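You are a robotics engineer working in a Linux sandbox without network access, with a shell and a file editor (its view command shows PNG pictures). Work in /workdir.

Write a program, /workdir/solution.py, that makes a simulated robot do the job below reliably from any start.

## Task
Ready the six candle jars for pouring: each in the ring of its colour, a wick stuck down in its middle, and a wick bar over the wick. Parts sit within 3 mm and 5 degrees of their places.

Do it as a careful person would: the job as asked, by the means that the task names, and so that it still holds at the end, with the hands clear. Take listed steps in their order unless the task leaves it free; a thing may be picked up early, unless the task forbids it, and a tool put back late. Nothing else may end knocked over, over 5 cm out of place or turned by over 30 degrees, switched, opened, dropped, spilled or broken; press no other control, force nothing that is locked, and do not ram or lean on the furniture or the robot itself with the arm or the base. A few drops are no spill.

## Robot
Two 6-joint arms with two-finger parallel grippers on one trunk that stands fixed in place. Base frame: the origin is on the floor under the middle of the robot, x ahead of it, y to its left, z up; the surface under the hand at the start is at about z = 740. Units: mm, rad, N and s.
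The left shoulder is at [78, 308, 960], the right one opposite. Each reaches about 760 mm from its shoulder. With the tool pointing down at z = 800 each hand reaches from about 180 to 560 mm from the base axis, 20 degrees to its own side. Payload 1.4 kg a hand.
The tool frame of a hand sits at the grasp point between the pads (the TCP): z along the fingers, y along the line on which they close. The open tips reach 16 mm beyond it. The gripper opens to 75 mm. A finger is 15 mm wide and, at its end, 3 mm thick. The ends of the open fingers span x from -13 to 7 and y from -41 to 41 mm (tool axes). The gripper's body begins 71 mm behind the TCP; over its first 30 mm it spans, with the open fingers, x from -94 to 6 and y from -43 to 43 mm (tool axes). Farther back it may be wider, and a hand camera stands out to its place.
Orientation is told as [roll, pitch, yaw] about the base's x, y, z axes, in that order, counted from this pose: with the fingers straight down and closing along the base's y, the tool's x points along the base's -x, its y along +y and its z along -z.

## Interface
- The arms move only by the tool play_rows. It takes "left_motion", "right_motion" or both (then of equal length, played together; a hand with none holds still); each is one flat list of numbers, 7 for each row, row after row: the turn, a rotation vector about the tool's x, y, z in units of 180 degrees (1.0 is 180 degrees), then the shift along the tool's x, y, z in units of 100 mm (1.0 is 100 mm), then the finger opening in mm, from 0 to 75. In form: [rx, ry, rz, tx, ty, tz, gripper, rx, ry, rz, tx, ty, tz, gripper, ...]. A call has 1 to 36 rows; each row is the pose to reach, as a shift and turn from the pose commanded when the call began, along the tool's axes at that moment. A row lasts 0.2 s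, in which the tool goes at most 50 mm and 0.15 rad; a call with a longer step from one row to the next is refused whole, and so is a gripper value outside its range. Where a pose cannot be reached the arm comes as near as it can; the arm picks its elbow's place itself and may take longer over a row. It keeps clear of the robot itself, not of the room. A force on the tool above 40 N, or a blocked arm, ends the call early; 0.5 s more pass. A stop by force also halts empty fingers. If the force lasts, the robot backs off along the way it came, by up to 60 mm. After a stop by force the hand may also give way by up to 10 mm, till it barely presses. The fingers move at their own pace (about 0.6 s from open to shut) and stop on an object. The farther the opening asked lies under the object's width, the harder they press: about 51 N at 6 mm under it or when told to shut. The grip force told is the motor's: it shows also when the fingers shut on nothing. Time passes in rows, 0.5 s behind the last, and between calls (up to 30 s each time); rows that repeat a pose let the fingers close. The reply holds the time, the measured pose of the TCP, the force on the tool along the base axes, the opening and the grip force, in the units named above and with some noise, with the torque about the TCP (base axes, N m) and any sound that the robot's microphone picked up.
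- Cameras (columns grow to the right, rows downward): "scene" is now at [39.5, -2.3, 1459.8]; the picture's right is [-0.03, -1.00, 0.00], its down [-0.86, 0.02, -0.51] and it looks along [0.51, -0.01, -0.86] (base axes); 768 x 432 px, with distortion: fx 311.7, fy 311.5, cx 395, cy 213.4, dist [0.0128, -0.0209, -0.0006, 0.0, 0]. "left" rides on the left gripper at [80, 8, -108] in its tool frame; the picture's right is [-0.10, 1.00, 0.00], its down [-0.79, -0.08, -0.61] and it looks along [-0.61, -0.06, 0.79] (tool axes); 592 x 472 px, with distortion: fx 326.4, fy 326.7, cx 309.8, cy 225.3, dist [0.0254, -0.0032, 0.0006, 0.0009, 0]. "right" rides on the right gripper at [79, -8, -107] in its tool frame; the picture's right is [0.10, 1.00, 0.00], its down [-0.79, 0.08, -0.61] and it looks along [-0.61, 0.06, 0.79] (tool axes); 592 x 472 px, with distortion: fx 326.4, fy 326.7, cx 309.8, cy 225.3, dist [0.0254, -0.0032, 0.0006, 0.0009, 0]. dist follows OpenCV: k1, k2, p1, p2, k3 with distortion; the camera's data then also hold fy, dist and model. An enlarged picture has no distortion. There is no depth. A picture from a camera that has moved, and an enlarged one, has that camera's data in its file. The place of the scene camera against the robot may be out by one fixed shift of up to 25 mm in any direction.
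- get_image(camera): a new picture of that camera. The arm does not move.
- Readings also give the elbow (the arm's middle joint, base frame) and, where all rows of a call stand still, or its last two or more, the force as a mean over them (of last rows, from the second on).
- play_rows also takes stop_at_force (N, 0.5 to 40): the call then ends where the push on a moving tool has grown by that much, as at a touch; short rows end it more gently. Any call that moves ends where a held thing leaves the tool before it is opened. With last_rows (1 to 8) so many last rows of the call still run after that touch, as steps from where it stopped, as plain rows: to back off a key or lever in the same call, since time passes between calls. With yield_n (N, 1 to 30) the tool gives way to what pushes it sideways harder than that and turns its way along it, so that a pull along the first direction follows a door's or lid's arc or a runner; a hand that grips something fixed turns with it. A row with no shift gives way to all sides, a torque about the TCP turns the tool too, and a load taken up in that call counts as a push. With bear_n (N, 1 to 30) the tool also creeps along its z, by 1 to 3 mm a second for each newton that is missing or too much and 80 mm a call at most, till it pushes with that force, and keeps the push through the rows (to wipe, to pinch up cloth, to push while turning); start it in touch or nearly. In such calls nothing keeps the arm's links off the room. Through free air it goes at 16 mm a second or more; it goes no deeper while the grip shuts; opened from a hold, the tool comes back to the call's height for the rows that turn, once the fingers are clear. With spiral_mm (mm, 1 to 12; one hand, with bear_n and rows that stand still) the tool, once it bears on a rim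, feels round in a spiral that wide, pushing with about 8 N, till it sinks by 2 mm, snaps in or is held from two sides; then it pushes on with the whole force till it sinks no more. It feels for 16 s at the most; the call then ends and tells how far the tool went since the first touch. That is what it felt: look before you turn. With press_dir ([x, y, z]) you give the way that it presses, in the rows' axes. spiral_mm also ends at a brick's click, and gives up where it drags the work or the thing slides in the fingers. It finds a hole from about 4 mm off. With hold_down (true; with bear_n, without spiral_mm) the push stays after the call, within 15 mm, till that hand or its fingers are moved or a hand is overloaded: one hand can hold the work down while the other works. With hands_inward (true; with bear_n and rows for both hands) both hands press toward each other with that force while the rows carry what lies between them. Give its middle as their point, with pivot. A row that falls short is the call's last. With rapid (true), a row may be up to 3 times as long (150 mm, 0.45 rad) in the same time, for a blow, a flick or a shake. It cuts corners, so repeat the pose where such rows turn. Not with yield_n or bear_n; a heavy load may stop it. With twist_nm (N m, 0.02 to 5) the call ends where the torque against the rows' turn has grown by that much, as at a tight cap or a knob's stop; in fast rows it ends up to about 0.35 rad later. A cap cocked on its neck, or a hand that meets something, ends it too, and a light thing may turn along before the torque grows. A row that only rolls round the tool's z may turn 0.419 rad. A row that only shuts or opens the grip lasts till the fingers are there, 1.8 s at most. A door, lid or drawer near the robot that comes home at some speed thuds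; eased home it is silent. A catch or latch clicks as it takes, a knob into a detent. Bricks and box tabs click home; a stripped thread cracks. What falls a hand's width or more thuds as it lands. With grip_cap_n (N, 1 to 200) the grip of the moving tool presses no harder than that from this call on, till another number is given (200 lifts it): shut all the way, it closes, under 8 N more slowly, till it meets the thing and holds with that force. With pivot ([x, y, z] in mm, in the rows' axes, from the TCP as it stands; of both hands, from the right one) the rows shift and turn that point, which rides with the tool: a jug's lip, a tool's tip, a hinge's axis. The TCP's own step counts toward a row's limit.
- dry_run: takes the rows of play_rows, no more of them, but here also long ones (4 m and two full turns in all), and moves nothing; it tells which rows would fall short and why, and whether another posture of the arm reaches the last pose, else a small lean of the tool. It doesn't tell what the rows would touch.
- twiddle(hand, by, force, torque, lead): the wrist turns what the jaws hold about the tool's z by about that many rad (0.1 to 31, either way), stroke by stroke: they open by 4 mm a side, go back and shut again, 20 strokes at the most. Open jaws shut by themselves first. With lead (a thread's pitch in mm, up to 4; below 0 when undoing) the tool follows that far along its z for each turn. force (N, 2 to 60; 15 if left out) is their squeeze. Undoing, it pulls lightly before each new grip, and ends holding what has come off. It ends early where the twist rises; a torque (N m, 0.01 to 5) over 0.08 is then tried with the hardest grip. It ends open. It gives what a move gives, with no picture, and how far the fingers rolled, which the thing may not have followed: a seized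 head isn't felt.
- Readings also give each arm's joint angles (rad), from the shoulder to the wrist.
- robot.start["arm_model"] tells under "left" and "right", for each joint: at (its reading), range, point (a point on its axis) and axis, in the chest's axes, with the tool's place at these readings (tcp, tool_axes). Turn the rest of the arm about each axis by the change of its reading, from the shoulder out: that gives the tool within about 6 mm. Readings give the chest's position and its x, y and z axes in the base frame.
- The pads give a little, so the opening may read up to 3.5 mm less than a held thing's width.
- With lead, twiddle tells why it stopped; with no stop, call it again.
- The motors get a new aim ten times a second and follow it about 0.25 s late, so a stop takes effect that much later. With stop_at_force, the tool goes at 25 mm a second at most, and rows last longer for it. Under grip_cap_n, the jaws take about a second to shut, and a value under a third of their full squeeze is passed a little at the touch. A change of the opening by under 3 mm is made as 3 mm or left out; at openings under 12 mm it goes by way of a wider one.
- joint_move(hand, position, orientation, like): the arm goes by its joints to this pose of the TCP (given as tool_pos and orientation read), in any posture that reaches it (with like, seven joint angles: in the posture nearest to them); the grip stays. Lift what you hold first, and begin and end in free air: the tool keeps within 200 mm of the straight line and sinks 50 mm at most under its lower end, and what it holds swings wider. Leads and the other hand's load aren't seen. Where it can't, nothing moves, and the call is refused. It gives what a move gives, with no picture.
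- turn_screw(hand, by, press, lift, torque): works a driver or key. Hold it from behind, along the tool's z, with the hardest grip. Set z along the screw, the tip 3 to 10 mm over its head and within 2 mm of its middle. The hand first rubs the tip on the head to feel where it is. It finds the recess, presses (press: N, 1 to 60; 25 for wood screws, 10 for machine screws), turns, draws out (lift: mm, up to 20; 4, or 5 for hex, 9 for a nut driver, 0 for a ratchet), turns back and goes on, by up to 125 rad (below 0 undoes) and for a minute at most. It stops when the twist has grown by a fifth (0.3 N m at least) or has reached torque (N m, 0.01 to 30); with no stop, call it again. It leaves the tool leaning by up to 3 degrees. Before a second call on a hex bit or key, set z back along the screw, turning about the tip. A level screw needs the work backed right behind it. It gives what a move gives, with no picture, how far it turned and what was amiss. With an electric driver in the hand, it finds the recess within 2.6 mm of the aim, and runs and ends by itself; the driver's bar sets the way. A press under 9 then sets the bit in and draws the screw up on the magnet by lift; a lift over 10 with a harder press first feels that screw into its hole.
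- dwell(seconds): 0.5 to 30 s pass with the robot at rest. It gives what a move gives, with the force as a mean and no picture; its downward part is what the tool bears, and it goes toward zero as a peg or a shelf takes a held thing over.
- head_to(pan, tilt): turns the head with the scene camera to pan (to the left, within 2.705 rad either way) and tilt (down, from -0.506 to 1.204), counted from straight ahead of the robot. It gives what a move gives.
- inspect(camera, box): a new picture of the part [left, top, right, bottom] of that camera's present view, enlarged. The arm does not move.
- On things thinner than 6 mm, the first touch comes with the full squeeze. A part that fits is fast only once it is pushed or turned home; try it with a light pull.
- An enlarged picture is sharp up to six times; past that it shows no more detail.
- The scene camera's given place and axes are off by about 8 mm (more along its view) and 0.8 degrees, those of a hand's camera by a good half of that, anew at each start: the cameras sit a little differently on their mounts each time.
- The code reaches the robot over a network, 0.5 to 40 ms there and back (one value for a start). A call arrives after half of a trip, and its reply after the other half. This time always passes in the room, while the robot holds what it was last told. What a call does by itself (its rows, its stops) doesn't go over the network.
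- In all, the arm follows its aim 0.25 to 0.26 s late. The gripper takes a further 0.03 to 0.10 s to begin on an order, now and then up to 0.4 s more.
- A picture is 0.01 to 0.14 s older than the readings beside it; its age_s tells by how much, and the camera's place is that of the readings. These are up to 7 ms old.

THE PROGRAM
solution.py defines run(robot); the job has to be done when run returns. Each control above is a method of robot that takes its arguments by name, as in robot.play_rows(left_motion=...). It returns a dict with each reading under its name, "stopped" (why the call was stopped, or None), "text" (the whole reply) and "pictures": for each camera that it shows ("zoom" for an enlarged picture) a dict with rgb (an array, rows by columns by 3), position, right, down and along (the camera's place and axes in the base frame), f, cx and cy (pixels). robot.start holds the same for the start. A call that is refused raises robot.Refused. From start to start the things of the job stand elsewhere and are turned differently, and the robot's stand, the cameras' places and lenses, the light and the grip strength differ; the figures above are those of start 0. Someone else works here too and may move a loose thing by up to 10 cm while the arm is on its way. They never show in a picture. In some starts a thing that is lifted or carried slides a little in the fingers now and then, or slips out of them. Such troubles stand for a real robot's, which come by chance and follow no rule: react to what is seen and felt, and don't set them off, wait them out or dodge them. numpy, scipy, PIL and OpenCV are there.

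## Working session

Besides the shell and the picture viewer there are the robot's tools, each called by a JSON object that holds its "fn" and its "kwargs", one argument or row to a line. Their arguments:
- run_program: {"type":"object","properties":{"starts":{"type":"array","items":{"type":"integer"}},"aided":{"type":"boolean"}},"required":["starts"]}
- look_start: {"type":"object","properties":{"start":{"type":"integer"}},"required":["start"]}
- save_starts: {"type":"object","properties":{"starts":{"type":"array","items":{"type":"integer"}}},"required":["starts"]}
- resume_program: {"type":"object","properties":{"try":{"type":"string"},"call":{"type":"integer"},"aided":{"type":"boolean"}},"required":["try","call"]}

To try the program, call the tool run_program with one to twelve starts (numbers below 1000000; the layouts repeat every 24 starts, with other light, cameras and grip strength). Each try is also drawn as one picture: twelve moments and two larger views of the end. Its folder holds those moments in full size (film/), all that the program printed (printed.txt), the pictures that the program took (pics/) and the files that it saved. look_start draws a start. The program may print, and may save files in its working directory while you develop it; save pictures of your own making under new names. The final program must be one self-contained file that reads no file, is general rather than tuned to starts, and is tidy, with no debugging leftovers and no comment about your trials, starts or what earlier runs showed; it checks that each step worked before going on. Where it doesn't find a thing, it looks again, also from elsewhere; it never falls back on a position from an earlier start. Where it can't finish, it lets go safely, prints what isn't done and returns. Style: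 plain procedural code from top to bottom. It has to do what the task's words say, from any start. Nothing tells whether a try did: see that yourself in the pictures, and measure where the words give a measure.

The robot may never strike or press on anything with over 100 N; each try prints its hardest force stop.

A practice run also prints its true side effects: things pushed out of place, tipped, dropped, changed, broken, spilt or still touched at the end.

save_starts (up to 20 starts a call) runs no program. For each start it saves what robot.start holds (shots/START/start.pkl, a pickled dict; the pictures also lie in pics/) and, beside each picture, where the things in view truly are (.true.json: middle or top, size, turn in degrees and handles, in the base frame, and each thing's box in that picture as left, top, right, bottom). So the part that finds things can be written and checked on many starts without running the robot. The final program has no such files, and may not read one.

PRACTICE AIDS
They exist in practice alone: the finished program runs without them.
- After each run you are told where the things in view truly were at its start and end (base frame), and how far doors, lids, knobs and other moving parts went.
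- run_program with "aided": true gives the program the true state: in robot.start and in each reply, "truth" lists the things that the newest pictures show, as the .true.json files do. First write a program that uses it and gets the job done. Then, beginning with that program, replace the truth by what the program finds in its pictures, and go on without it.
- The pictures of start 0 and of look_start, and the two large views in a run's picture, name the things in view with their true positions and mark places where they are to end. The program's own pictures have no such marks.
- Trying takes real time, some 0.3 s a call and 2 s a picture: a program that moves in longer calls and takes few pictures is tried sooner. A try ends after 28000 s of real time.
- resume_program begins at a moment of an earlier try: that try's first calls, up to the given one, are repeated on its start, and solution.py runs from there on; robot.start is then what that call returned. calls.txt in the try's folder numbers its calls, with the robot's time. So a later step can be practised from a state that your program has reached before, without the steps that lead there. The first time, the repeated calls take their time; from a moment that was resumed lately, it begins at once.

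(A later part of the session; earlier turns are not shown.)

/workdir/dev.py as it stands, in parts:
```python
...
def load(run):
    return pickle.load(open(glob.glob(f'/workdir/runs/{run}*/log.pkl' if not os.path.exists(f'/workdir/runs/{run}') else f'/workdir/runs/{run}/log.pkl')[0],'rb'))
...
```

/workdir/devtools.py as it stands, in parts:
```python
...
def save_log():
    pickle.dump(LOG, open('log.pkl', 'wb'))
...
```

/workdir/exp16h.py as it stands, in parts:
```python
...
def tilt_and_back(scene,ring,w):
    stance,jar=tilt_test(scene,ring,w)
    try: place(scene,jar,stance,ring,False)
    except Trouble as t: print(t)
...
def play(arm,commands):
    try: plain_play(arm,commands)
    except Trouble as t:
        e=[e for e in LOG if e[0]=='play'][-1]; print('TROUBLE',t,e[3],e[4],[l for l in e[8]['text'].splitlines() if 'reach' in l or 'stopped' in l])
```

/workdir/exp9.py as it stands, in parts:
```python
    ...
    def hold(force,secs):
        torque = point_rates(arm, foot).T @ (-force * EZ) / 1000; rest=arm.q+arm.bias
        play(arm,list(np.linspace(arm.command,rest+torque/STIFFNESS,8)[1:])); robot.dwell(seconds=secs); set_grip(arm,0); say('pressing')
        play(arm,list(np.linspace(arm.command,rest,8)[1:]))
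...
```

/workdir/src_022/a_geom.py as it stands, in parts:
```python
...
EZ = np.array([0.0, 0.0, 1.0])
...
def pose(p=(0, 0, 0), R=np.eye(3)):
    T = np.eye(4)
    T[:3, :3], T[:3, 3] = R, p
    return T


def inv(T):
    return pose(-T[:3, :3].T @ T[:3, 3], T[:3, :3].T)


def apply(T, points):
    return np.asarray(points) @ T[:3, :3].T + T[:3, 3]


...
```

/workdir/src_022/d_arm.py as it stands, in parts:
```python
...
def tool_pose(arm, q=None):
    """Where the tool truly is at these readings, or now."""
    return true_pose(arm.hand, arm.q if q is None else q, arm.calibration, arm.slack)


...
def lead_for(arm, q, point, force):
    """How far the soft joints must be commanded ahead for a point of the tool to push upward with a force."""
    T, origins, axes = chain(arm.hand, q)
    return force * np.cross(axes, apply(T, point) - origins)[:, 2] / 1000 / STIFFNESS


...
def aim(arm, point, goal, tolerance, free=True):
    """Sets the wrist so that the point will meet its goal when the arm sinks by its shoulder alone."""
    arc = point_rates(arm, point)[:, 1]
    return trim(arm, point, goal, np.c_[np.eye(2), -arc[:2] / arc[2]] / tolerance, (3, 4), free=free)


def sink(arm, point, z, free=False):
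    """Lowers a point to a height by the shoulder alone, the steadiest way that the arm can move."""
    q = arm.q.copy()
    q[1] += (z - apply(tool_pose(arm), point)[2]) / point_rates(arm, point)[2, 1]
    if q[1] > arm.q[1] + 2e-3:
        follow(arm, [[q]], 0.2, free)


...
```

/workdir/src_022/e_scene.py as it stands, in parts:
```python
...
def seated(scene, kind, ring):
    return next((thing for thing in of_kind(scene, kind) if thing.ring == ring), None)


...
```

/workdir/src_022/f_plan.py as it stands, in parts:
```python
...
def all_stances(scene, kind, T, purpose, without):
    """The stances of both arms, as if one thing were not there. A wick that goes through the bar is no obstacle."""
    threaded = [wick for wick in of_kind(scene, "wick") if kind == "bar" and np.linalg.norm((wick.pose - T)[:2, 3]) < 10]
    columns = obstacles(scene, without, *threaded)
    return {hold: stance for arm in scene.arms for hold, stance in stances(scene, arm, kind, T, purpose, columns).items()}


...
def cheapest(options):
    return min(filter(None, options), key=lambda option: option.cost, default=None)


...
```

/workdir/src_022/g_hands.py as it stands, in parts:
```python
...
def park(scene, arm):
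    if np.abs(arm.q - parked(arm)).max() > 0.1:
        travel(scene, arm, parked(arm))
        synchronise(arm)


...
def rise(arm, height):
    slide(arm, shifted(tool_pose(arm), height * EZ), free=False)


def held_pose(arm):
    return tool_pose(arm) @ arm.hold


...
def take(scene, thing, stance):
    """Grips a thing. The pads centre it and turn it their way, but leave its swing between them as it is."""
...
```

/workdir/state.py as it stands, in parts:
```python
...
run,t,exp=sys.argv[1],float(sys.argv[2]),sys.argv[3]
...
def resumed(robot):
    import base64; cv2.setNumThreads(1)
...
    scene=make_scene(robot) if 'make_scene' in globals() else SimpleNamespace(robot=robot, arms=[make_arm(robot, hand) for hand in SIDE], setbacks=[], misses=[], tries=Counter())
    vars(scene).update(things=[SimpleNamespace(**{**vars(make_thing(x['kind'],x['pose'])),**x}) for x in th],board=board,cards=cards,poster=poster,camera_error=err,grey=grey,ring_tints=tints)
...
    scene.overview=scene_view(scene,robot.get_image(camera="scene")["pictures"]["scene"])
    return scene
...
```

```bash
cd /workdir; cat src/g_hands.py src/h_job.py
```

```text
# ---------------------------------------------------------------- picking up and setting down
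# While a part is held, arm.hold is its pose in the tool's axes.

WEIGHT = {"jar": 1.0, "wick": 0.0, "bar": 0.1}
PRESS, DRAG_PRESS = 10.0, 3.5
MISFIT_ACCEPTED = {"jar": 0.9, "wick": 0.65, "bar": 0.65}


def travel(scene, arm, goal, load=None):
    """Takes the hand, with the thing that it holds, to a posture in free air."""
    points = apply(arm.hold, part_skin(load.kind)) if load else np.zeros((0, 3))
    follow(arm, [[q] for q in route(arm, goal, obstacles(scene, load), points)])


def park(scene, arm):
    if np.abs(arm.q - parked(arm)).max() > 0.1:
        travel(scene, arm, parked(arm))
        synchronise(arm)


def slide(arm, tool, pace=0.5, free=True):
    follow(arm, [straight(arm, tool_pose(arm), tool)], pace, free)


def rise(arm, height):
    slide(arm, shifted(tool_pose(arm), height * EZ), free=False)


def held_pose(arm):
    return tool_pose(arm) @ arm.hold


def holds(arm, kind):
    return THICKNESS[kind] - 4.5 < arm.width < THICKNESS[kind] + 3 and arm.width > 0.8


def check_grip(arm, kind):
    if not holds(arm, kind):
        raise Trouble("the fingers do not hold the %s" % kind)


def hover_over(scene, stance):
    """Takes the open hand to a stance's height above it, and gives the view from there."""
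    stance.arm.grip = stance.opening
    travel(scene, stance.arm, nearest_joints(stance.arm, shifted(stance.tool, stance.lift * EZ)))
    return look(stance.arm)


def see_again(scene, view, thing):
    """Where a view from the hand shows a thing that is about to be taken."""
    if thing.ring is not None:
        seen = see_seated(scene, view, thing.kind, thing.ring, thing.pose)
        if seen is None:
            thing.good = None
            raise Trouble("the %s is not seen at its ring" % thing.kind)
        return seen
    seen = recognise(scene, view, thing.kind, thing.pose, 0.12, 0.7)
    note("pick", view, thing.kind, thing.pose, seen and seen.pose, seen and seen.support)  # DEV
    if seen is None:
        scene.misses.append(thing.pose)
        raise Trouble("the %s is not where it was" % thing.kind)
    return seen.pose


def reach_for(scene, thing, stance):
    """Brings the open fingers round a thing, and moves the stance to where the thing is found."""
    arm, kind = stance.arm, thing.kind
    seen = see_again(scene, hover_over(scene, stance), thing)
    change, thing.pose = upright(seen) @ inv(upright(thing.pose)), seen
    stance.tool, stance.part = change @ stance.tool, change @ stance.part
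    slide(arm, shifted(stance.tool, 7 * EZ))
    aim(arm, TCP, stance.tool[:3, 3], 1.0)
    sink(arm, TCP, stance.tool[2, 3])
    miss = tool_pose(arm)[:3, 3] - stance.tool[:3, 3]
    note("reached", None, miss)  # DEV
    if miss[2] > 3:
        sink(arm, TCP, stance.tool[2, 3])
    if tool_pose(arm)[2, 3] > stance.tool[2, 3] + 5:
        raise Trouble("the fingers do not get down to the %s" % kind)


def take(scene, thing, stance):
    """Grips a thing. The pads centre it and turn it their way, but leave its swing between them as it is."""
    arm = stance.arm
    reach_for(scene, thing, stance)
    set_grip(arm, 0)
    check_grip(arm, thing.kind)
    planned = inv(stance.tool) @ stance.part
    arm.hold = nudged(planned, step_to(planned, inv(tool_pose(arm)) @ stance.part) * [1, 0, 1, 0, 1, 0])
    note("grip", None, thing.kind, arm.hold[:3, 3], arm.width)  # DEV
    arm.load = WEIGHT[thing.kind]
    thing.ring = thing.good = None


def pinch(scene, thing, stance):
    """Closes the fingers on a bar and opens them again, which turns it their way."""
    reach_for(scene, thing, stance)
    set_grip(stance.arm, 0)
    note("pinch", None, stance.arm.width)  # DEV
    thing.pose = stance.part
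    let_go(stance.arm, stance.arm.width + 15, stance.lift)


def drag(scene, thing, stance):
    """Presses a fingertip lightly on a bar and pulls it along."""
    arm = stance.arm
    reach_for(scene, thing, stance)
    start, arm.load = tool_pose(arm), -DRAG_PRESS
    slide(arm, start, 0.25, False)
    slide(arm, shifted(start, stance.pull), 0.2, False)
    note("dragged", None, tool_pose(arm)[:3, 3] - start[:3, 3], arm.force)  # DEV
    thing.pose, arm.load = stance.part, 0.0
    rise(arm, stance.lift)


def let_go(arm, opening, lift):
    set_grip(arm, min(opening, OPEN))
    arm.hold, arm.load = None, 0.0
    rise(arm, lift)


def see_load(arm, kind, insist=True, inside=None):
    """Takes a picture and corrects the hold by it; the part may have slid and swung between the pads."""
    check_grip(arm, kind)
    view = look(arm)
    T, hidden = view.tool @ arm.hold, inside and jar_wall(view, inside.pose)
    swing = np.r_[np.cross(view.tool[:3, 1], view.tool[:3, :3] @ arm.hold[:3, 3]), view.tool[:3, 1]]
    fits = []
    for slip, sway in ((0.2, 0.2),) if inside else ((2.5, 1.5), (6.0, 6.0)):
        spread = np.c_[leeway((slip, 1.2, slip), (0.7 * DEG, 0, 0.7 * DEG), view.tool[:3, :3]), swing * sway * DEG]
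        fits.append(fit(view, kind, T, spread, hidden))
        note("held", view, kind, T, fits[-1].pose, fits[-1].support, fits[-1].count)  # DEV
    seen = fits[-1] if fits[-1].support > fits[0].support + 0.07 else fits[0]
    if seen.support > 0.45:
        arm.hold = inv(view.tool) @ seen.pose
    elif insist:
        raise Trouble("the %s is not seen in the hand" % kind)
    view.masked |= cover(view, [apply(view.tool @ arm.hold, piece) for piece in PIECES[kind]])
    return view


def goal_for(scene, view, kind, ring):
    goal = see_goal(scene, view, kind, ring)
    if goal is None:
        raise Trouble("the jar is not seen in its ring")
    return goal[:3, 3]


def bring(arm, stance, place, pace=0.5):
    """Takes the held part straight to a place, turned as planned."""
    slide(arm, pose(place, stance.part[:3, :3]) @ inv(arm.hold), pace)


def carry_over(scene, thing, stance, aside=0.0):
    part = shifted(stance.part, stance.lift * EZ + aside)
    travel(scene, stance.arm, nearest_joints(stance.arm, part @ inv(stance.arm.hold)), thing)


def lower(arm, goal, depth, tolerance):
    """Lowers the held part's foot through goal and on by depth, and gives how far above goal it ends."""
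    foot = arm.hold[:3, 3]
    miss = aim(arm, foot, goal, tolerance)
    note("aimed", None, miss, held_pose(arm)[:3, 3] - goal)  # DEV
    sink(arm, foot, goal[2] - depth)
    note("sunk", None, held_pose(arm)[:3, 3] - goal, lean(held_pose(arm)) / DEG)  # DEV
    return held_pose(arm)[2, 3] - goal[2]


def set_down(scene, thing, stance):
    """Sets the held thing down on the table or the card."""
    arm = stance.arm
    carry_over(scene, thing, stance)
    bring(arm, stance, stance.part[:3, 3] + 8 * EZ)
    lower(arm, stance.part[:3, 3], 1.5, 2.0)
    thing.pose = stance.part
    let_go(arm, RELEASE_OPENING[thing.kind], stance.lift)


def place_jar(scene, stance, ring):
    arm = stance.arm
    goal = goal_for(scene, see_load(arm, "jar"), "jar", ring)
    for _ in range(3):
        bring(arm, stance, goal + (POCKET_DEPTH + 8) * EZ)
        goal = goal_for(scene, see_load(arm, "jar"), "jar", ring)
        lower(arm, goal + (POCKET_DEPTH - 2) * EZ, 2.0, 0.7)
        glide(arm, arm.hold[:3, 3], goal - 1.5 * EZ)
        note("down", None, held_pose(arm)[:3, 3] - goal, lean(held_pose(arm)) / DEG)  # DEV
        if held_pose(arm)[2, 3] < goal[2] + POCKET_DEPTH / 2:
            return
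    raise Trouble("the jar does not go into its ring")


def press(arm, point, force):
    """Pushes straight down through a point that rests on something, then eases off; tells whether it got there."""
    pushing, felt = arm.q + arm.bias, 0.0
    for _ in range(3):
        pushing = pushing + lead_for(arm, arm.q, point, felt - force)
        play(arm, list(np.linspace(arm.command, pushing, 7)[1:]) + [pushing] * 5)
        felt = max(0.0, arm.force[2])
        note("press", None, held_pose(arm)[:3, 3], arm.force)  # DEV
        if felt > 0.75 * force:
            break
    play(arm, np.linspace(pushing, pushing + 0.85 * (arm.q + arm.bias - pushing), 5)[1:])
    note("eased", None, held_pose(arm)[:3, 3], arm.force)  # DEV
    return felt > 0.75 * force


def place_wick(scene, stance, ring):
    arm = stance.arm
    goal = goal_for(scene, see_load(arm, "wick"), "wick", ring)
    bring(arm, stance, goal + 8 * EZ)
    goal = goal_for(scene, see_load(arm, "wick", False, seated(scene, "jar", ring)), "wick", ring)
    lower(arm, goal, 2.0, 0.5)
    for _ in range(3):
        if np.linalg.norm(held_pose(arm)[:2, 3] - goal[:2]) > 1.2:
            glide(arm, arm.hold[:3, 3], goal + 6 * EZ)
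            lower(arm, goal, 2.0, 0.5)
    if not press(arm, arm.hold[:3, 3], PRESS):
        raise Trouble("the wick was not pressed down")


def slot_offset(stance):
    """How far the middle of the slot lies beside that of the underside, for a bar that is held rolled."""
    return BAR_HEIGHT / 2 * (stance.part[:3, 2] * [1, 1, 0])


def thread_bar(scene, stance, ring):
    """Brings the bar's slot down over the wick's tip."""
    arm, slot = stance.arm, slot_offset(stance)
    view = see_load(arm, "bar")
    goal, wick = goal_for(scene, view, "bar", ring), measure(scene, view, "wick", ring)
    if wick is None:
        seated(scene, "wick", ring).good = None
        raise Trouble("the wick is not seen in its jar")
    tip = apply(wick.pose, WICK_HEIGHT * EZ) + goal - seat(scene, "bar", ring)[:3, 3] - goal_shift(scene, "bar", ring)
    bring(arm, stance, tip - slot + 7 * EZ)
    lower(arm, tip - slot / 2, 5.0, 0.7)
    bring(arm, stance, goal - slot + 10 * EZ, 0.25)
    if held_pose(arm)[2, 3] > goal[2] + 20:
        raise Trouble("the bar does not go over the wick")


def land_bar(scene, stance, ring):
    """Sets the threaded bar on the jar's rim; held rolled, it touches with its lower edge first."""
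    goal = goal_for(scene, see_load(stance.arm, "bar", False), "bar", ring)
    touch = BAR_HALF[1] * np.sin(lean(stance.part))
    lower(stance.arm, goal - slot_offset(stance) + (touch + 2.5) * EZ, 2.5, 0.6)


def check_seat(scene, view, thing):
    """Settles by a view from the hand whether a part sits well, sits amiss, or is not at its seat at all."""
    seen = measure(scene, view, thing.kind, thing.ring) or measure(scene, view, thing.kind, thing.ring, STRAY_LEEWAY)
    thing.looks += 1
    if seen is None:
        if thing.looks >= MOST_LOOKS:
            scene.misses.append(thing.pose)
            lost = KINDS[KINDS.index(thing.kind):]
            scene.things = [other for other in scene.things if other.ring != thing.ring or other.kind not in lost]
        raise Trouble("the %s is not seen at its place" % thing.kind)
    note("CHECK", None, thing.kind, thing.ring, seen.misfit)  # DEV
    accepted = MISFIT_ACCEPTED[thing.kind] + 0.1 * (scene.tries[thing.kind, thing.ring] - 1)
    thing.pose, thing.good = seen.pose, seen.misfit < np.clip(accepted, 0.65, 0.9)


def place(scene, thing, stance, ring, threaded):
    """Seats the held thing and looks whether it sits well. A bar may be on its wick already."""
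    arm, kind = stance.arm, thing.kind
    if threaded:
        bring(arm, stance, held_pose(arm)[:3, 3] + 9 * EZ, 0.25)
    elif kind == "bar":
        carry_over(scene, thing, stance, -20 * np.sign(stance.part[0, 1]) * stance.part[:3, 1])
        thread_bar(scene, stance, ring)
    else:
        carry_over(scene, thing, stance)
    {"jar": place_jar, "wick": place_wick, "bar": land_bar}[kind](scene, stance, ring)
    thing.pose, thing.ring, thing.good, thing.looks = seat(scene, kind, ring), ring, None, 0
    scene.tries[kind, ring] += 1
    let_go(arm, stance.opening, stance.lift)
    check_seat(scene, look(arm), thing)


# ---------------------------------------------------------------- the job

MOST_ROUNDS = 70
MOST_SEARCHES = 3


def set_up(scene):
    """Gets the arms out of the way, finds the board, and calibrates both arms against it."""
    for arm in scene.arms:
        synchronise(arm)
        follow(arm, [[parked(arm)]])
    find_board(scene)
    scene.poster = find_poster(scene)
    for arm in scene.arms:
        calibrate_arm(arm, scene.board)


def report(trouble):
    print("Setback: %s." % trouble)
    note("SETBACK", None, str(trouble))  # DEV


def back_off(scene, move):
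    """After a setback: sets down what the hand still holds, or else just clears away."""
    arm, thing = move.pick.arm, move.thing
    try:
        if arm.hold is not None and holds(arm, thing.kind):
            rise(arm, max(5.0, BOARD_TOP + WICK_HEIGHT + 8 - held_pose(arm)[2, 3]))
            spot = cheapest(there.get(move.pick.hold) for there in ways_to_leave(scene, thing))
            set_down(scene, thing, spot or move.pick)
            return
    except Trouble as trouble:
        report(trouble)
    let_go(arm, arm.width + 14, 45.0)


def make_move(scene, move):
    note("MOVE", None, move.thing.kind, move.thing.pose, move.ring, move.pick.arm.hand, move.cost, move.pick.tool, move.place and move.place.tool)  # DEV
    thing, stance = move.thing, move.pick
    threaded = thing.kind == "bar" and thing.ring is not None and thing.ring == move.ring
    try:
        if move.place is None:
            scene.setbacks.append(stance.tool)
            (pinch if stance.pull is None else drag)(scene, thing, stance)
            return
        take(scene, thing, stance)
        if not threaded:
            rise(stance.arm, stance.lift)
            check_grip(stance.arm, thing.kind)
        stance = move.place
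        if move.ring is None:
            set_down(scene, thing, stance)
        else:
            place(scene, thing, stance, move.ring, threaded)
    except Trouble as trouble:
        report(trouble)
        scene.setbacks.append(stance.tool)
        back_off(scene, move)


def look_at_seat(scene, thing):
    """Checks a seated part that is in doubt with a hand's camera, each time from another side."""
    top = stack(scene, thing.ring)[-1]
    stance = cheapest(all_stances(scene, top.kind, top.pose, "place", top).values())
    note("DOUBT", None, thing.kind, thing.ring)  # DEV
    if stance is None:
        thing.good = False
        return
    scene.setbacks.append(stance.tool)
    check_seat(scene, hover_over(scene, stance), thing)


def hand_views(scene, arm):
    """Views of the table from a hand."""
    for yaw, reach in ((35, 250), (35, 430), (0, 430), (0, 250), (-40, 250), (-40, 430)):
        R = rz(SIDE[arm.hand] * yaw * DEG)
        tool = pose(shoulder(arm.hand) + R @ [reach, 0, -50], R @ tool_axes(0, 5 * DEG))
        if stance_cost(arm, tool, 0, [arm.grip], obstacles(scene)) < np.inf:
            travel(scene, arm, joints_for(arm, tool))
            yield look(arm)


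def search_for(scene, kind):
    """Looks for missing parts from elsewhere: in other parts of the scene camera's view, then with the hands."""
    scene.tries[kind] += 1
    scene.misses += [thing.pose for thing in of_kind(scene, kind)
                     if thing.ring is None and not misses_at(scene, thing.pose) and not ways_to_take(scene, thing)]
    for x, y in product((300, 720), (520, 0, -520)):
        if is_short(scene, kind):
            view = zoom_on_table(scene, x, y, (220, 280))
            note("SEARCH", view, kind)  # DEV
            add_confirmed(scene, finds(scene, [(view, candidates(scene, view, kind))], kind))
    for arm in scene.arms:
        for view in hand_views(scene, arm) if is_short(scene, kind) else ():
            note("SEARCH", view, kind)  # DEV
            add_loose(scene, finds(scene, [(view, candidates(scene, view, kind))], kind))
            if not is_short(scene, kind):
                break
        park(scene, arm)


def choose_move(scene):
    """Jars come first, then wicks, then bars."""
    for kind in KINDS:
        move = next_move(scene, kind)
        if move is None and open_rings(scene, kind) and scene.tries[kind] < MOST_SEARCHES:
            search_for(scene, kind)
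            move = next_move(scene, kind)
        if move:
            return move
    return None


def one_round(scene):
    """Looks the table over and does the next thing; tells whether there was anything to do."""
    for arm in scene.arms:
        park(scene, arm)
    survey(scene)
    note("SURVEY", None, [sum(t.ring is None for t in of_kind(scene, k)) for k in KINDS], "%.0f s" % time.process_time())  # DEV
    LOG.append(("things", pickle.dumps([scene.things, scene.board, scene.cards, scene.poster, [a.calibration for a in scene.arms]])))  # DEV
    doubtful = [thing for ring in range(len(RINGS)) for thing in stack(scene, ring) if thing.good is None]
    if doubtful:
        look_at_seat(scene, doubtful[0])
        return True
    move = choose_move(scene)
    if move:
        make_move(scene, move)
    return move is not None


def run(robot):
    scene = SimpleNamespace(robot=robot, arms=[make_arm(robot, hand) for hand in SIDE], things=[], cards=[],
                            setbacks=[], misses=[], tries=Counter())
    SCENES.append(scene)  # DEV
    try:
        set_up(scene)
    except Trouble as trouble:
        print("Nothing is done: %s." % trouble)
        return
    for _ in range(MOST_ROUNDS):
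        try:
            if not one_round(scene):
                break
        except Trouble as trouble:
            report(trouble)
    for kind in KINDS:
        for ring in range(len(RINGS)):
            if not is_done(scene, kind, ring):
                print("Not done: the %s of ring %d." % (kind, ring + 1))
```

```bash
cd /workdir; cat exp16h.py; echo ------; cat exp16.py | tail -40; echo ------; cat state.py; echo -----; cat exp13.py; ls runs | tail -30
```

```text
def peek(scene, near):
    pixels = project(scene.overview, block((45, 45), -20, 100) + near)
    box = [int(v) for v in (*pixels.min(0), *pixels.max(0))]
    tr = scene.robot.inspect(camera="scene", box=box).get("truth") or []
    return [(t['name'][-4:], t['centre'], t['tilt']) for t in tr if np.linalg.norm(np.array(t['centre'][:2]) - near[:2]) < 60 and t['centre'][2] > 775]
def hand_truth(arm):
    look(arm); tr = LOG[-1][7] or []; p = tool_pose(arm)[:3, 3]
    return [(t['name'][-4:], t['centre'], t['tilt']) for t in tr if np.linalg.norm(np.array(t['centre']) - p) < 75]

PUSH=np.array([0.7665246202726393, 0.9596283981429676, -0.32531220366553865, -1.0541295298073716, 0.00768248054199918, -0.03850403116906751]); EASE=np.array([0.7683440958551135, 0.9068887968992759, -0.3683688535766305, -1.1430303236366246, 0.012981747563554361, -0.041152811017379456])
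def state(arm):
    tr=[e for e in LOG if e[0]=='play'][-1][8].get('truth') or []
    return [(t['name'][-4:],t['centre'],t['tilt'],t['yaw']) for t in tr if np.linalg.norm(np.array(t['centre'][:2])-[475,90])<30]
def pull(scene,arm,w):
    T=tool_pose(arm); rise(arm,14); print(w,'rose %.1f'%(tool_pose(arm)-T)[2,3],peek(scene,seat(scene,'jar',4)[:3,3]))
def test(scene,arm,T,w):
    set_grip(arm,16); rise(arm,30); a=state(arm)
    slide(arm,T); set_grip(arm,0); pull(scene,arm,'%s %s ->'%(w,a[-1][1:3]))
def tilt_test(scene,ring,w):
    for arm in scene.arms: park(scene, arm)
    jar=seated(scene,'jar',ring); at=jar.pose[:3,3].copy(); before=peek(scene,at)
    scene.things=[t for t in scene.things if not (t.kind=='wick' and t.ring==ring)]
    stance = cheapest(all_stances(scene, 'jar', jar.pose, 'place', jar).values()); stance.opening = OPEN; arm = stance.arm
    take(scene, jar, stance); rise(arm, 60)
    slide(arm, shifted(tool_pose(arm), 60 * EZ + 60 * unit((shoulder(arm.hand) - at) * [1, 1, 0])))
    q = arm.q.copy(); q2 = q.copy(); q2[4] = 1.25 * (1 if q[4] <= 0 else -1) * 1.0
    follow(arm, [[q2]], 0.5); follow(arm, [[q]], 0.5); v=look(arm)
    T=held_pose(arm); seen=fit(v,'wick end',shifted(T,JAR_FLOOR*EZ),leeway((2,2,0)))
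    print(w,before,'-> after tilt',hand_truth(arm),'support in the middle %.2f'%seen.support)
    return stance,jar
def tilt_and_back(scene,ring,w):
    stance,jar=tilt_test(scene,ring,w)
    try: place(scene,jar,stance,ring,False)
    except Trouble as t: print(t)
plain_play=play
def play(arm,commands):
    try: plain_play(arm,commands)
    except Trouble as t:
        e=[e for e in LOG if e[0]=='play'][-1]; print('TROUBLE',t,e[3],e[4],[l for l in e[8]['text'].splitlines() if 'reach' in l or 'stopped' in l])
------
    tr=[e for e in LOG if e[0]=='play'][-1][8].get('truth') or []
    return [(t['name'][-4:],t['centre'],t['tilt'],t['yaw']) for t in tr if np.linalg.norm(np.array(t['centre'][:2])-[475,90])<30]
def pull(scene,arm,w):
    T=tool_pose(arm); rise(arm,14); print(w,'rose %.1f'%(tool_pose(arm)-T)[2,3],peek(scene,seat(scene,'jar',4)[:3,3]))
def test(scene,arm,T,w):
    set_grip(arm,16); rise(arm,30); a=state(arm)
    slide(arm,T); set_grip(arm,0); pull(scene,arm,'%s %s ->'%(w,a[-1][1:3]))
def tilt_test(scene,ring,w):
    for arm in scene.arms: park(scene, arm)
    jar=seated(scene,'jar',ring); at=jar.pose[:3,3].copy(); before=peek(scene,at)
    scene.things=[t for t in scene.things if not (t.kind=='wick' and t.ring==ring)]
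    stance = cheapest(all_stances(scene, 'jar', jar.pose, 'place', jar).values()); stance.opening = OPEN; arm = stance.arm
    take(scene, jar, stance); rise(arm, 60)
    slide(arm, shifted(tool_pose(arm), 60 * EZ + 60 * unit((shoulder(arm.hand) - at) * [1, 1, 0])))
    q = arm.q.copy(); q2 = q.copy(); q2[4] = 1.25 * (1 if q[4] <= 0 else -1) * 1.0
    follow(arm, [[q2]], 0.5); follow(arm, [[q]], 0.5); v=look(arm)
    T=held_pose(arm); seen=fit(v,'wick end',shifted(T,JAR_FLOOR*EZ),leeway((2,2,0)))
    print(w,before,'-> after tilt',hand_truth(arm),'support in the middle %.2f'%seen.support)
    return stance,jar
def tilt_and_back(scene,ring,w):
    stance,jar=tilt_test(scene,ring,w)
    try: place(scene,jar,stance,ring,False)
    except Trouble as t: print(t)
plain_play=play
def play(arm,commands):
    try: plain_play(arm,commands)
    except Trouble as t:
        e=[e for e in LOG if e[0]=='play'][-1]; print('TROUBLE',t,e[3],e[4],[l for l in e[8]['text'].splitlines() if 'reach' in l or 'stopped' in l])
def run(robot):
    scene=resumed(robot); arm=scene.arms[1]; T=tool_pose(arm)
    scene.things=[t for t in scene.things if not(t.kind=='wick' and t.ring is None and abs(t.pose[1,3]+236)<10)]
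    arm.hold=inv(tool_pose(arm))@pose(tool_pose(arm)[:3,3]-69*EZ); foot=arm.hold[:3,3]
    goal=apply(T,foot)+[0,-2,0]
    for k in range(4):
        rise(arm,9); aim(arm,foot,goal,0.4); sink(arm,foot,goal[2]-2)
        if np.linalg.norm((held_pose(arm)[:3,3]-goal)[:2])<0.7: break
    press(arm,foot,12); print([e[3][1] for e in LOG if e[0]=='note' and e[1] in('press','eased')][-2:])
    let_go(arm,16,64)
    for ring in (4,3,1,2): tilt_and_back(scene,ring,'ring %d'%ring)
    save_log()
------
"""python3 state.py RUN TIME exp.py -> solution.py that resumes with the scene as it was known at that time"""
from dev import *
import base64,subprocess
run,t,exp=sys.argv[1],float(sys.argv[2]),sys.argv[3]
L=load(run); th,board,cards,poster,cals=things_at(L,t); V=views_of(L)
S=[e for e in V if e[0]=='scene']; v=get_view(S[-1]); err=inv(v.given)@v.camera
ov=get_view(S[0]); ov.camera=ov.given@err; close=get_view(S[1]); close.camera=close.given@err
sc=SimpleNamespace(board=board); sc.grey=np.median(colours_at(ov,apply(board,grid((-280,-400),(200,400),10.0,TABLE-BOARD_TOP))),axis=0)
band=circle((RING_OUTER+POCKET_RADIUS)/2,0,24); tints=np.array([tint_at(sc,close,apply(board,band+r)) for r in RINGS])
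blob=base64.b64encode(pickle.dumps(({e[1]:e[3] for e in L if e[0]=="play" and e[2]<=t+.01},[vars(x) for x in th],board,cards,poster,cals,err,sc.grey,tints))).decode()
open('_resume.py','w').write('''
def resumed(robot):
    import base64; cv2.setNumThreads(1)
    cmds,th,board,cards,poster,cals,err,grey,tints=pickle.loads(base64.b64decode(%r))
    scene=make_scene(robot) if 'make_scene' in globals() else SimpleNamespace(robot=robot, arms=[make_arm(robot, hand) for hand in SIDE], setbacks=[], misses=[], tries=Counter())
    vars(scene).update(things=[SimpleNamespace(**{**vars(make_thing(x['kind'],x['pose'])),**x}) for x in th],board=board,cards=cards,poster=poster,camera_error=err,grey=grey,ring_tints=tints)
    for a,c in zip(scene.arms,cals): a.calibration=c; a.grip=a.width if a.width>5 else 0.0; a.bias=USUAL_BIAS.copy(); a.command=cmds[a.hand]
    scene.overview=scene_view(scene,robot.get_image(camera="scene")["pictures"]["scene"])
    return scene
'''%blob+open(exp).read())
subprocess.run(['python3','build.py','_resume.py'])
-----
def peek(scene, near):
    pixels = project(scene.overview, block((45, 45), -20, 100) + near)
    box = [int(v) for v in (*pixels.min(0), *pixels.max(0))]
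    tr = scene.robot.inspect(camera="scene", box=box).get("truth") or []
    return [(t['name'][-4:], t['centre'], t['tilt']) for t in tr if np.linalg.norm(np.array(t['centre'][:2]) - near[:2]) < 60 and t['centre'][2] > 775]
def hand_truth(arm):
    look(arm); tr = LOG[-1][7] or []; p = tool_pose(arm)[:3, 3]
    return [(t['name'][-4:], t['centre'], t['tilt']) for t in tr if np.linalg.norm(np.array(t['centre']) - p) < 75]
def run(robot):
    global PRESS, press
    cv2.setNumThreads(1)
    scene = SimpleNamespace(robot=robot, arms=[make_arm(robot, hand) for hand in SIDE], things=[], cards=[], setbacks=[], misses=[], tries=Counter())
    set_up(scene); real = press
    forces = [[0, 10, 18], [10, 4, 14], [7, 10, 24]][int(abs(robot.start["left_tool_pos"][0]) * 10) % 3]
    def parkall():
        for arm in scene.arms: park(scene, arm)
    try:
      for ring, force in zip((0, 2, 4), forces):
        PRESS = force; press = real if force else (lambda *a: True)
        for kind in ('jar', 'wick'):
            for _ in range(3):
                parkall(); survey(scene)
                if seated(scene, kind, ring): break
                things = [t for t in of_kind(scene, kind) if t.ring is None]
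                make_move(scene, move_to(scene, kind, ring, things, [ways_to_take(scene, t) for t in things]))
                if seated(scene, kind, ring): break
        parkall(); jar, wick = seated(scene, 'jar', ring), seated(scene, 'wick', ring); at = jar.pose[:3, 3].copy()
        print('force', force, [e[3][1][2] for e in LOG if e[0] == 'note' and e[1] == 'press'][-1:], peek(scene, at))
        scene.things = [t for t in scene.things if t is not wick]
        stance = cheapest(all_stances(scene, 'jar', jar.pose, 'place', jar).values()); stance.opening = OPEN; arm = stance.arm
        take(scene, jar, stance); rise(arm, 60)
        slide(arm, shifted(tool_pose(arm), 60 * EZ + 60 * unit((shoulder(arm.hand) - at) * [1, 1, 0])))
        T = tool_pose(arm); q = arm.q.copy(); q2 = q.copy(); q2[4] = 1.25 * (1 if q[4] <= 0 else -1) * 1.0
        follow(arm, [[q2]], 0.5); print('  tilted', hand_truth(arm)); follow(arm, [[q]], 0.5)
        place(scene, jar, stance, ring, False); parkall(); print('  back', peek(scene, at))
        jar.good = True; wick.good = True; scene.things.append(wick)
    except Exception:
        import traceback; print(traceback.format_exc()[-500:])
    save_log()
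022_start16
022_start19
022_start2
022_start20
022_start4
022_start5
022_start6
022_start7
022_start8
022_start9
023_start16
024_start16
025_start16
026_start0
026_start1
026_start11
026_start3
027_start8
028_start8
029_start8
030_start8
031_start8
032_start8
033_start8
034_start8
035_start8
036_start8
037_start8
038_start8
039_start8
```

```bash
cd /workdir; cat devtools.py; cat devrun.py; cat build.py
```

```text
def brief(x):
    if isinstance(x, np.ndarray) and x.shape == (4, 4): return '%s/%.1f/%.1f' % (x[:3, 3].round(1), heading(x[:3, 0]) / DEG, lean(x) / DEG)
    if isinstance(x, (float, np.floating)): return '%.2f' % x
    return str(x)
VIEWS = []
def pack(picture):
    p = dict(picture); p['rgb'] = cv2.imencode('.jpg', np.asarray(p['rgb']), [cv2.IMWRITE_JPEG_QUALITY, 96, cv2.IMWRITE_JPEG_SAMPLING_FACTOR, cv2.IMWRITE_JPEG_SAMPLING_FACTOR_444])[1]
    return p
def log_view(view, entry):
    view.number = len(VIEWS); VIEWS.append(0); LOG.append(entry)
NOTES_FILE = 'notes.txt'
def note(what, view, *values):
    number = getattr(view, 'number', None)
    LOG.append(('note', what, number, values))
    now = next((e[2] for e in reversed(LOG) if e[0] == 'play'), 0)
    print('%6.1f' % now, what, '#%d' % number if number is not None else '', *map(brief, values), file=open(NOTES_FILE, 'a'))
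def save_log():
    pickle.dump(LOG, open('log.pkl', 'wb'))
SCENES = []
plain_run = run
def final_truth(robot, scene):
    found = {}
    for ring in RINGS[[0, 2, 3, 5]]:
        pixels = project(scene.overview, apply(scene.board, block((40, 40), 0, 85) + ring))
        box = [int(v) for v in (*pixels.min(0), *pixels.max(0))]
        for t in robot.inspect(camera="scene", box=box).get("truth") or []:
            found[t["name"], tuple(t["centre"])] = t
    return list(found.values())
def run(robot):
    cv2.setNumThreads(1)
    try:
        plain_run(robot)
    except Exception:
        import traceback; print(traceback.format_exc()[-700:])
    try:
        LOG.append(("start truth", robot.start.get("truth")))
        if robot.start.get("truth"):
            LOG.append(("end truth", final_truth(robot, SCENES[0])))
    finally:
        save_log()
import sys,glob,re
src=''.join(open(f).read() for f in sorted(glob.glob('/workdir/src/[a-z]_*.py')))
extra=sys.argv[1] if len(sys.argv)>1 else None
if extra=='final':
    src=''.join(l for l in src.splitlines(True) if not l.rstrip().endswith('# DEV')).rstrip()+'\n'
else:
    src+='\nLOG=[]\nimport pickle,time\nnp.set_printoptions(precision=2,suppress=True,linewidth=190)\n'+open('/workdir/devtools.py').read()+open('/workdir/'+(extra or 'devrun.py')).read()
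open('/workdir/solution.py','w').write(src); compile(src,'solution.py','exec'); print(len(src.splitlines()),'lines')
```

```bash
cd /workdir; grep -n "state.py" ~/.bash_history 2>/dev/null | tail -3; sed -n '470,478p' runs/022_start8/calls.txt | cut -c1-150; cat runs/039_start8/printed.txt; python3 - <<'E'
import json
d=json.load(open('shots/8/pics/000_scene.true.json')) if __import__('os').path.exists('shots/8/pics/000_scene.true.json') else None
print(json.dumps(d)[:1500] if d else __import__('os').listdir('shots/8'))
E
```

```text
470 580.5 s play_rows
471 581.2 s play_rows
472 582.0 s play_rows
473 582.7 s play_rows
474 583.9 s play_rows
475 586.6 s play_rows
476 588.0 s play_rows
477 589.2 s play_rows
478 590.9 s play_rows
[array([-0.4,  1.2, 10. ]), array([-7.8, -8. ,  0.1])]
ring 4 [(' jar', [475.0, 90.0, 782.0], 0), ('wick', [476.0, 90.0, 802.0], 0)] -> after tilt [(' jar', [421.0, 121.0, 892.0], 2), ('wick', [413.0, 110.0, 912.0], 2)] support in the middle 0.48
ring 3 [('wick', [475.0, 181.0, 802.0], 0), (' jar', [475.0, 182.0, 782.0], 0)] -> after tilt [('wick', [412.0, 185.0, 915.0], 1), (' jar', [415.0, 199.0, 895.0], 1)] support in the middle 0.27
ring 1 [(' jar', [567.0, 90.0, 782.0], 0), ('wick', [568.0, 89.0, 802.0], 0)] -> after tilt [(' jar', [512.0, 111.0, 894.0], 1), ('wick', [514.0, 124.0, 914.0], 1)] support in the middle 0.41
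ring 2 [('wick', [566.0, -1.0, 802.0], 0), (' jar', [566.0, -2.0, 782.0], 0)] -> after tilt [('wick', [510.0, -19.0, 914.0], 1), (' jar', [518.0, -31.0, 895.0], 1)] support in the middle 0.06
{"time_s": 0.0, "things": [{"name": "candle jar", "centre": [350.0, 164.0, 770.0], "size": [56.0, 55.0, 60.0], "yaw": 35.0, "tilt": 0, "foot_top_z": [740.0, 800.0], "box": [345, 218, 372, 251]}, {"name": "tabbed wick", "centre": [366.0, -114.0, 789.0], "size": [20.0, 20.0, 88.0], "yaw": -91.0, "tilt": 0, "foot_top_z": [745.0, 833.0], "box": [476, 236, 490, 259]}, {"name": "wick bar", "centre": [626.0, -79.0, 747.0], "size": [76.0, 17.0, 14.0], "yaw": 3.0, "tilt": 0, "foot_top_z": [740.0, 754.0], "box": [470, 151, 477, 176]}, {"name": "candle jar", "centre": [731.0, 427.0, 770.0], "size": [56.0, 55.0, 60.0], "yaw": 100.0, "tilt": 0, "foot_top_z": [740.0, 800.0], "box": [292, 96, 315, 120]}, {"name": "tabbed wick", "centre": [364.0, -174.0, 789.0], "size": [20.0, 20.0, 88.0], "yaw": -91.0, "tilt": 0, "foot_top_z": [745.0, 833.0], "box": [502, 243, 519, 264]}, {"name": "wick bar", "centre": [539.0, -140.0, 747.0], "size": [76.0, 17.0, 14.0], "yaw": -170.0, "tilt": 0, "foot_top_z": [740.0, 754.0], "box": [490, 181, 501, 207]}, {"name": "candle jar", "centre": [448.0, 484.0, 770.0], "size": [56.0, 55.0, 60.0], "yaw": -110.0, "tilt": 0, "foot_top_z": [740.0, 800.0], "box": [230, 164, 261, 195]}, {"name": "tabbed wick", "centre": [363.0, -234.0, 789.0], "size": [20.0, 20.0, 88.0], "yaw": -91.0, "tilt": 0, "foot_top_z": [745.0, 833.0], "box": [530, 248, 549, 269]}, {"name": "wick bar", "centre": [515.0, -251.0, 747.0], "size": [76.0, 17.0, 14.0], "yaw": -22.0, "tilt": 0, "foot_top_z"
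```

```bash
cd /workdir; cat > exp17h.py <<'E'
def press_variant(arm, point, force, ease, opening=16.0):
    pushing, felt = arm.q + arm.bias, 0.0; f0=arm.force.copy(); z0=apply(tool_pose(arm),point)
    for _ in range(3):
        pushing = pushing + lead_for(arm, arm.q, point, felt - force)
        play(arm, list(np.linspace(arm.command, pushing, 7)[1:]) + [pushing] * 5)
        felt = max(0.0, arm.force[2])
        if felt > 0.8 * force: break
    f1=arm.force.copy(); z1=apply(tool_pose(arm),point); rest=arm.q+arm.bias
    if ease: play(arm, np.linspace(pushing, pushing + ease * (rest - pushing), 5)[1:])
    f2=arm.force.copy(); z2=apply(tool_pose(arm),point)
    arm.grip=opening
    play(arm,[pushing+0.85*(rest-pushing)]*3 if not ease else [arm.command]*2)
    z3=apply(tool_pose(arm),point)
    arm.hold=None; rise(arm,64)
    return 'F%d e%.2f f %s %s dz %s %s %s'%(force,ease,f1.round(0),f2.round(0),(z1-z0).round(1),(z2-z0).round(1),(z3-z0).round(1))
def retake(scene,ring):
    for arm in scene.arms: park(scene,arm)
    w=seated(scene,'wick',ring); st=cheapest(all_stances(scene,'wick',w.pose,'place',w).values()); st.opening=28.0
    take(scene,w,st); w.ring=ring; w.good=True
    return st.arm
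E
cat exp16h.py exp17h.py > exp17.py; cat >> exp17.py <<'E'
def run(robot):
    scene=resumed(robot); arm=scene.arms[1]; T=tool_pose(arm)
    scene.things=[t for t in scene.things if not(t.kind=='wick' and t.ring is None and abs(t.pose[1,3]+236)<10)]
    arm.hold=inv(tool_pose(arm))@pose(tool_pose(arm)[:3,3]-69*EZ); foot=arm.hold[:3,3]
    goal=apply(T,foot)+[0,-2,0]
    for k in range(4):
        rise(arm,9); aim(arm,foot,goal,0.4); sink(arm,foot,goal[2]-2)
        if np.linalg.norm((held_pose(arm)[:3,3]-goal)[:2])<0.7: break
    w={4:press_variant(arm,foot,12,0)}
    for ring,force,ease in ((3,22,0.85),(1,22,0),(2,14,0.5)):
        try:
            arm=retake(scene,ring); w[ring]=press_variant(arm,arm.hold[:3,3],force,ease)
        except Trouble as t: w[ring]=str(t)
    for ring in (4,3,1,2):
        try: tilt_and_back(scene,ring,'ring %d %s'%(ring,w[ring]))
        except Trouble as t: print(ring,t)
    save_log()
E
python3 state.py 022_start8 583.9 exp17.py
```

```text
1966 lines
```

{"fn": "resume_program", "kwargs": {
  "try": "022_start8",
  "call": 474,
  "aided": true
}}

```text
start 8: the program ran to its end; ended at 824 s after 171 calls; force stops 1, the hardest at 40 N; side effects: none; picture: runs/040_start8/film.png
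truly, at the start (base frame, mm): candle jar middle [350.0, 164.0, 770.0], turned 35.0 degrees; tabbed wick middle [366.0, -114.0, 789.0], turned -91.0 degrees; wick bar middle [626.0, -79.0, 747.0], turned 3.0 degrees; candle jar middle [731.0, 427.0, 770.0], turned 100.0 degrees; tabbed wick middle [364.0, -174.0, 789.0], turned -91.0 degrees; wick bar middle [539.0, -140.0, 747.0], turned -170.0 degrees; candle jar middle [448.0, 484.0, 770.0], turned -110.0 degrees; tabbed wick middle [363.0, -234.0, 789.0], turned -91.0 degrees; wick bar middle [515.0, -251.0, 747.0], turned -22.0 degrees; candle jar middle [675.0, 289.0, 770.0], turned 66.0 degrees; tabbed wick middle [426.0, -115.0, 789.0], turned -91.0 degrees; wick bar middle [652.0, -249.0, 747.0], turned -9.0 degrees; candle jar middle [315.0, 335.0, 770.0], turned -158.0 degrees; tabbed wick middle [424.0, -175.0, 789.0], turned -91.0 degrees; wick bar middle [548.0, -318.0, 747.0], turned 157.0 degrees; candle jar middle [615.0, 397.0, 770.0], turned 128.0 degrees
truly, at the end (base frame, mm): candle jar middle [567.0, 90.0, 782.0], turned 36.0 degrees; tabbed wick middle [570.0, 178.0, 803.0], turned -53.0 degrees; wick bar middle [626.0, -79.0, 747.0], turned 3.0 degrees; candle jar middle [474.0, 90.0, 783.0], turned 79.0 degrees; tabbed wick middle [567.0, 88.0, 802.0], turned -45.0 degrees; wick bar middle [539.0, -140.0, 747.0], turned -170.0 degrees; candle jar middle [566.0, 182.0, 783.0], turned -147.0 degrees; tabbed wick middle [567.0, -1.0, 802.0], turned -74.0 degrees; candle jar middle [475.0, -3.0, 782.0], turned 17.0 degrees; tabbed wick middle [476.0, 180.0, 802.0], turned -59.0 degrees; wick bar middle [652.0, -249.0, 747.0], turned -9.0 degrees; candle jar middle [475.0, 182.0, 782.0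], turned 180.0 degrees; tabbed wick middle [423.0, -176.0, 789.0], turned -91.0 degrees; candle jar middle [566.0, -2.0, 782.0], turned 73.0 degrees; tabbed wick middle [477.0, 103.0, 803.0], turned -81.0 degrees; wick bar middle [746.0, -289.0, 747.0], turned -139.0 degrees
TROUBLE a move was refused: row 1 steps farther than a row can; nothing moved [ 0.77  1.03 -0.44 -0.94 -0.   -0.04] [ 0.77  0.95 -0.49 -1.05  0.01 -0.04] []
TROUBLE a move was refused: row 1 steps farther than a row can; nothing moved [-0.39  1.09 -0.38 -0.83  0.01  0.03] [-0.39  0.95 -0.46 -0.95  0.01  0.03] []
TROUBLE stopped in row 2 (left hand): the force on the tool passed its limit at 40 N (the readings are from after the stop); the commanded pose is now the measured one [-0.39  0.9  -0.65 -0.73  0.02  0.03] [-0.39  0.98 -0.45 -0.97  0.01  0.04] ['stopped in row 2 (left hand): the force on the tool passed its limit at 40 N (the readings are from after the stop); the commanded pose is now the measured one']
ring 4 F12 e0.00 f [ 3.  3. 12.] [ 3.  3. 12.] dz [-2.5 -1.9 -4.3] [-2.5 -1.9 -4.3] [-2.5 -1.9 -4.3] [(' jar', [474.0, 89.0, 782.0], 0), ('wick', [475.0, 90.0, 802.0], 0)] -> after tilt [(' jar', [423.0, 115.0, 899.0], 1)] support in the middle 0.50
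3 the fingers do not get down to the jar
ring 1 F22 e0.00 f [-3.  2. 22.] [-3.  2. 22.] dz [-5.5  2.9 -3.2] [-5.5  2.9 -3.2] [-5.5  2.9 -3.2] [(' jar', [566.0, 89.0, 782.0], 0), ('wick', [566.0, 88.0, 802.0], 0)] -> after tilt [(' jar', [516.0, 111.0, 896.0], 1), ('wick', [516.0, 109.0, 916.0], 1)] support in the middle 1.00
ring 2 F14 e0.50 f [-2. -2. 12.] [-6. -4.  5.] dz [-3.4 -1.6 -5.6] [-1.2 -0.7 -2.8] [-19.9 -12.7 -20.2] [('wick', [566.0, -1.0, 802.0], 0), (' jar', [565.0, -2.0, 782.0], 0)] -> after tilt [('wick', [514.0, -32.0, 911.0], 1), (' jar', [513.0, -33.0, 891.0], 1)] support in the middle 0.89
```

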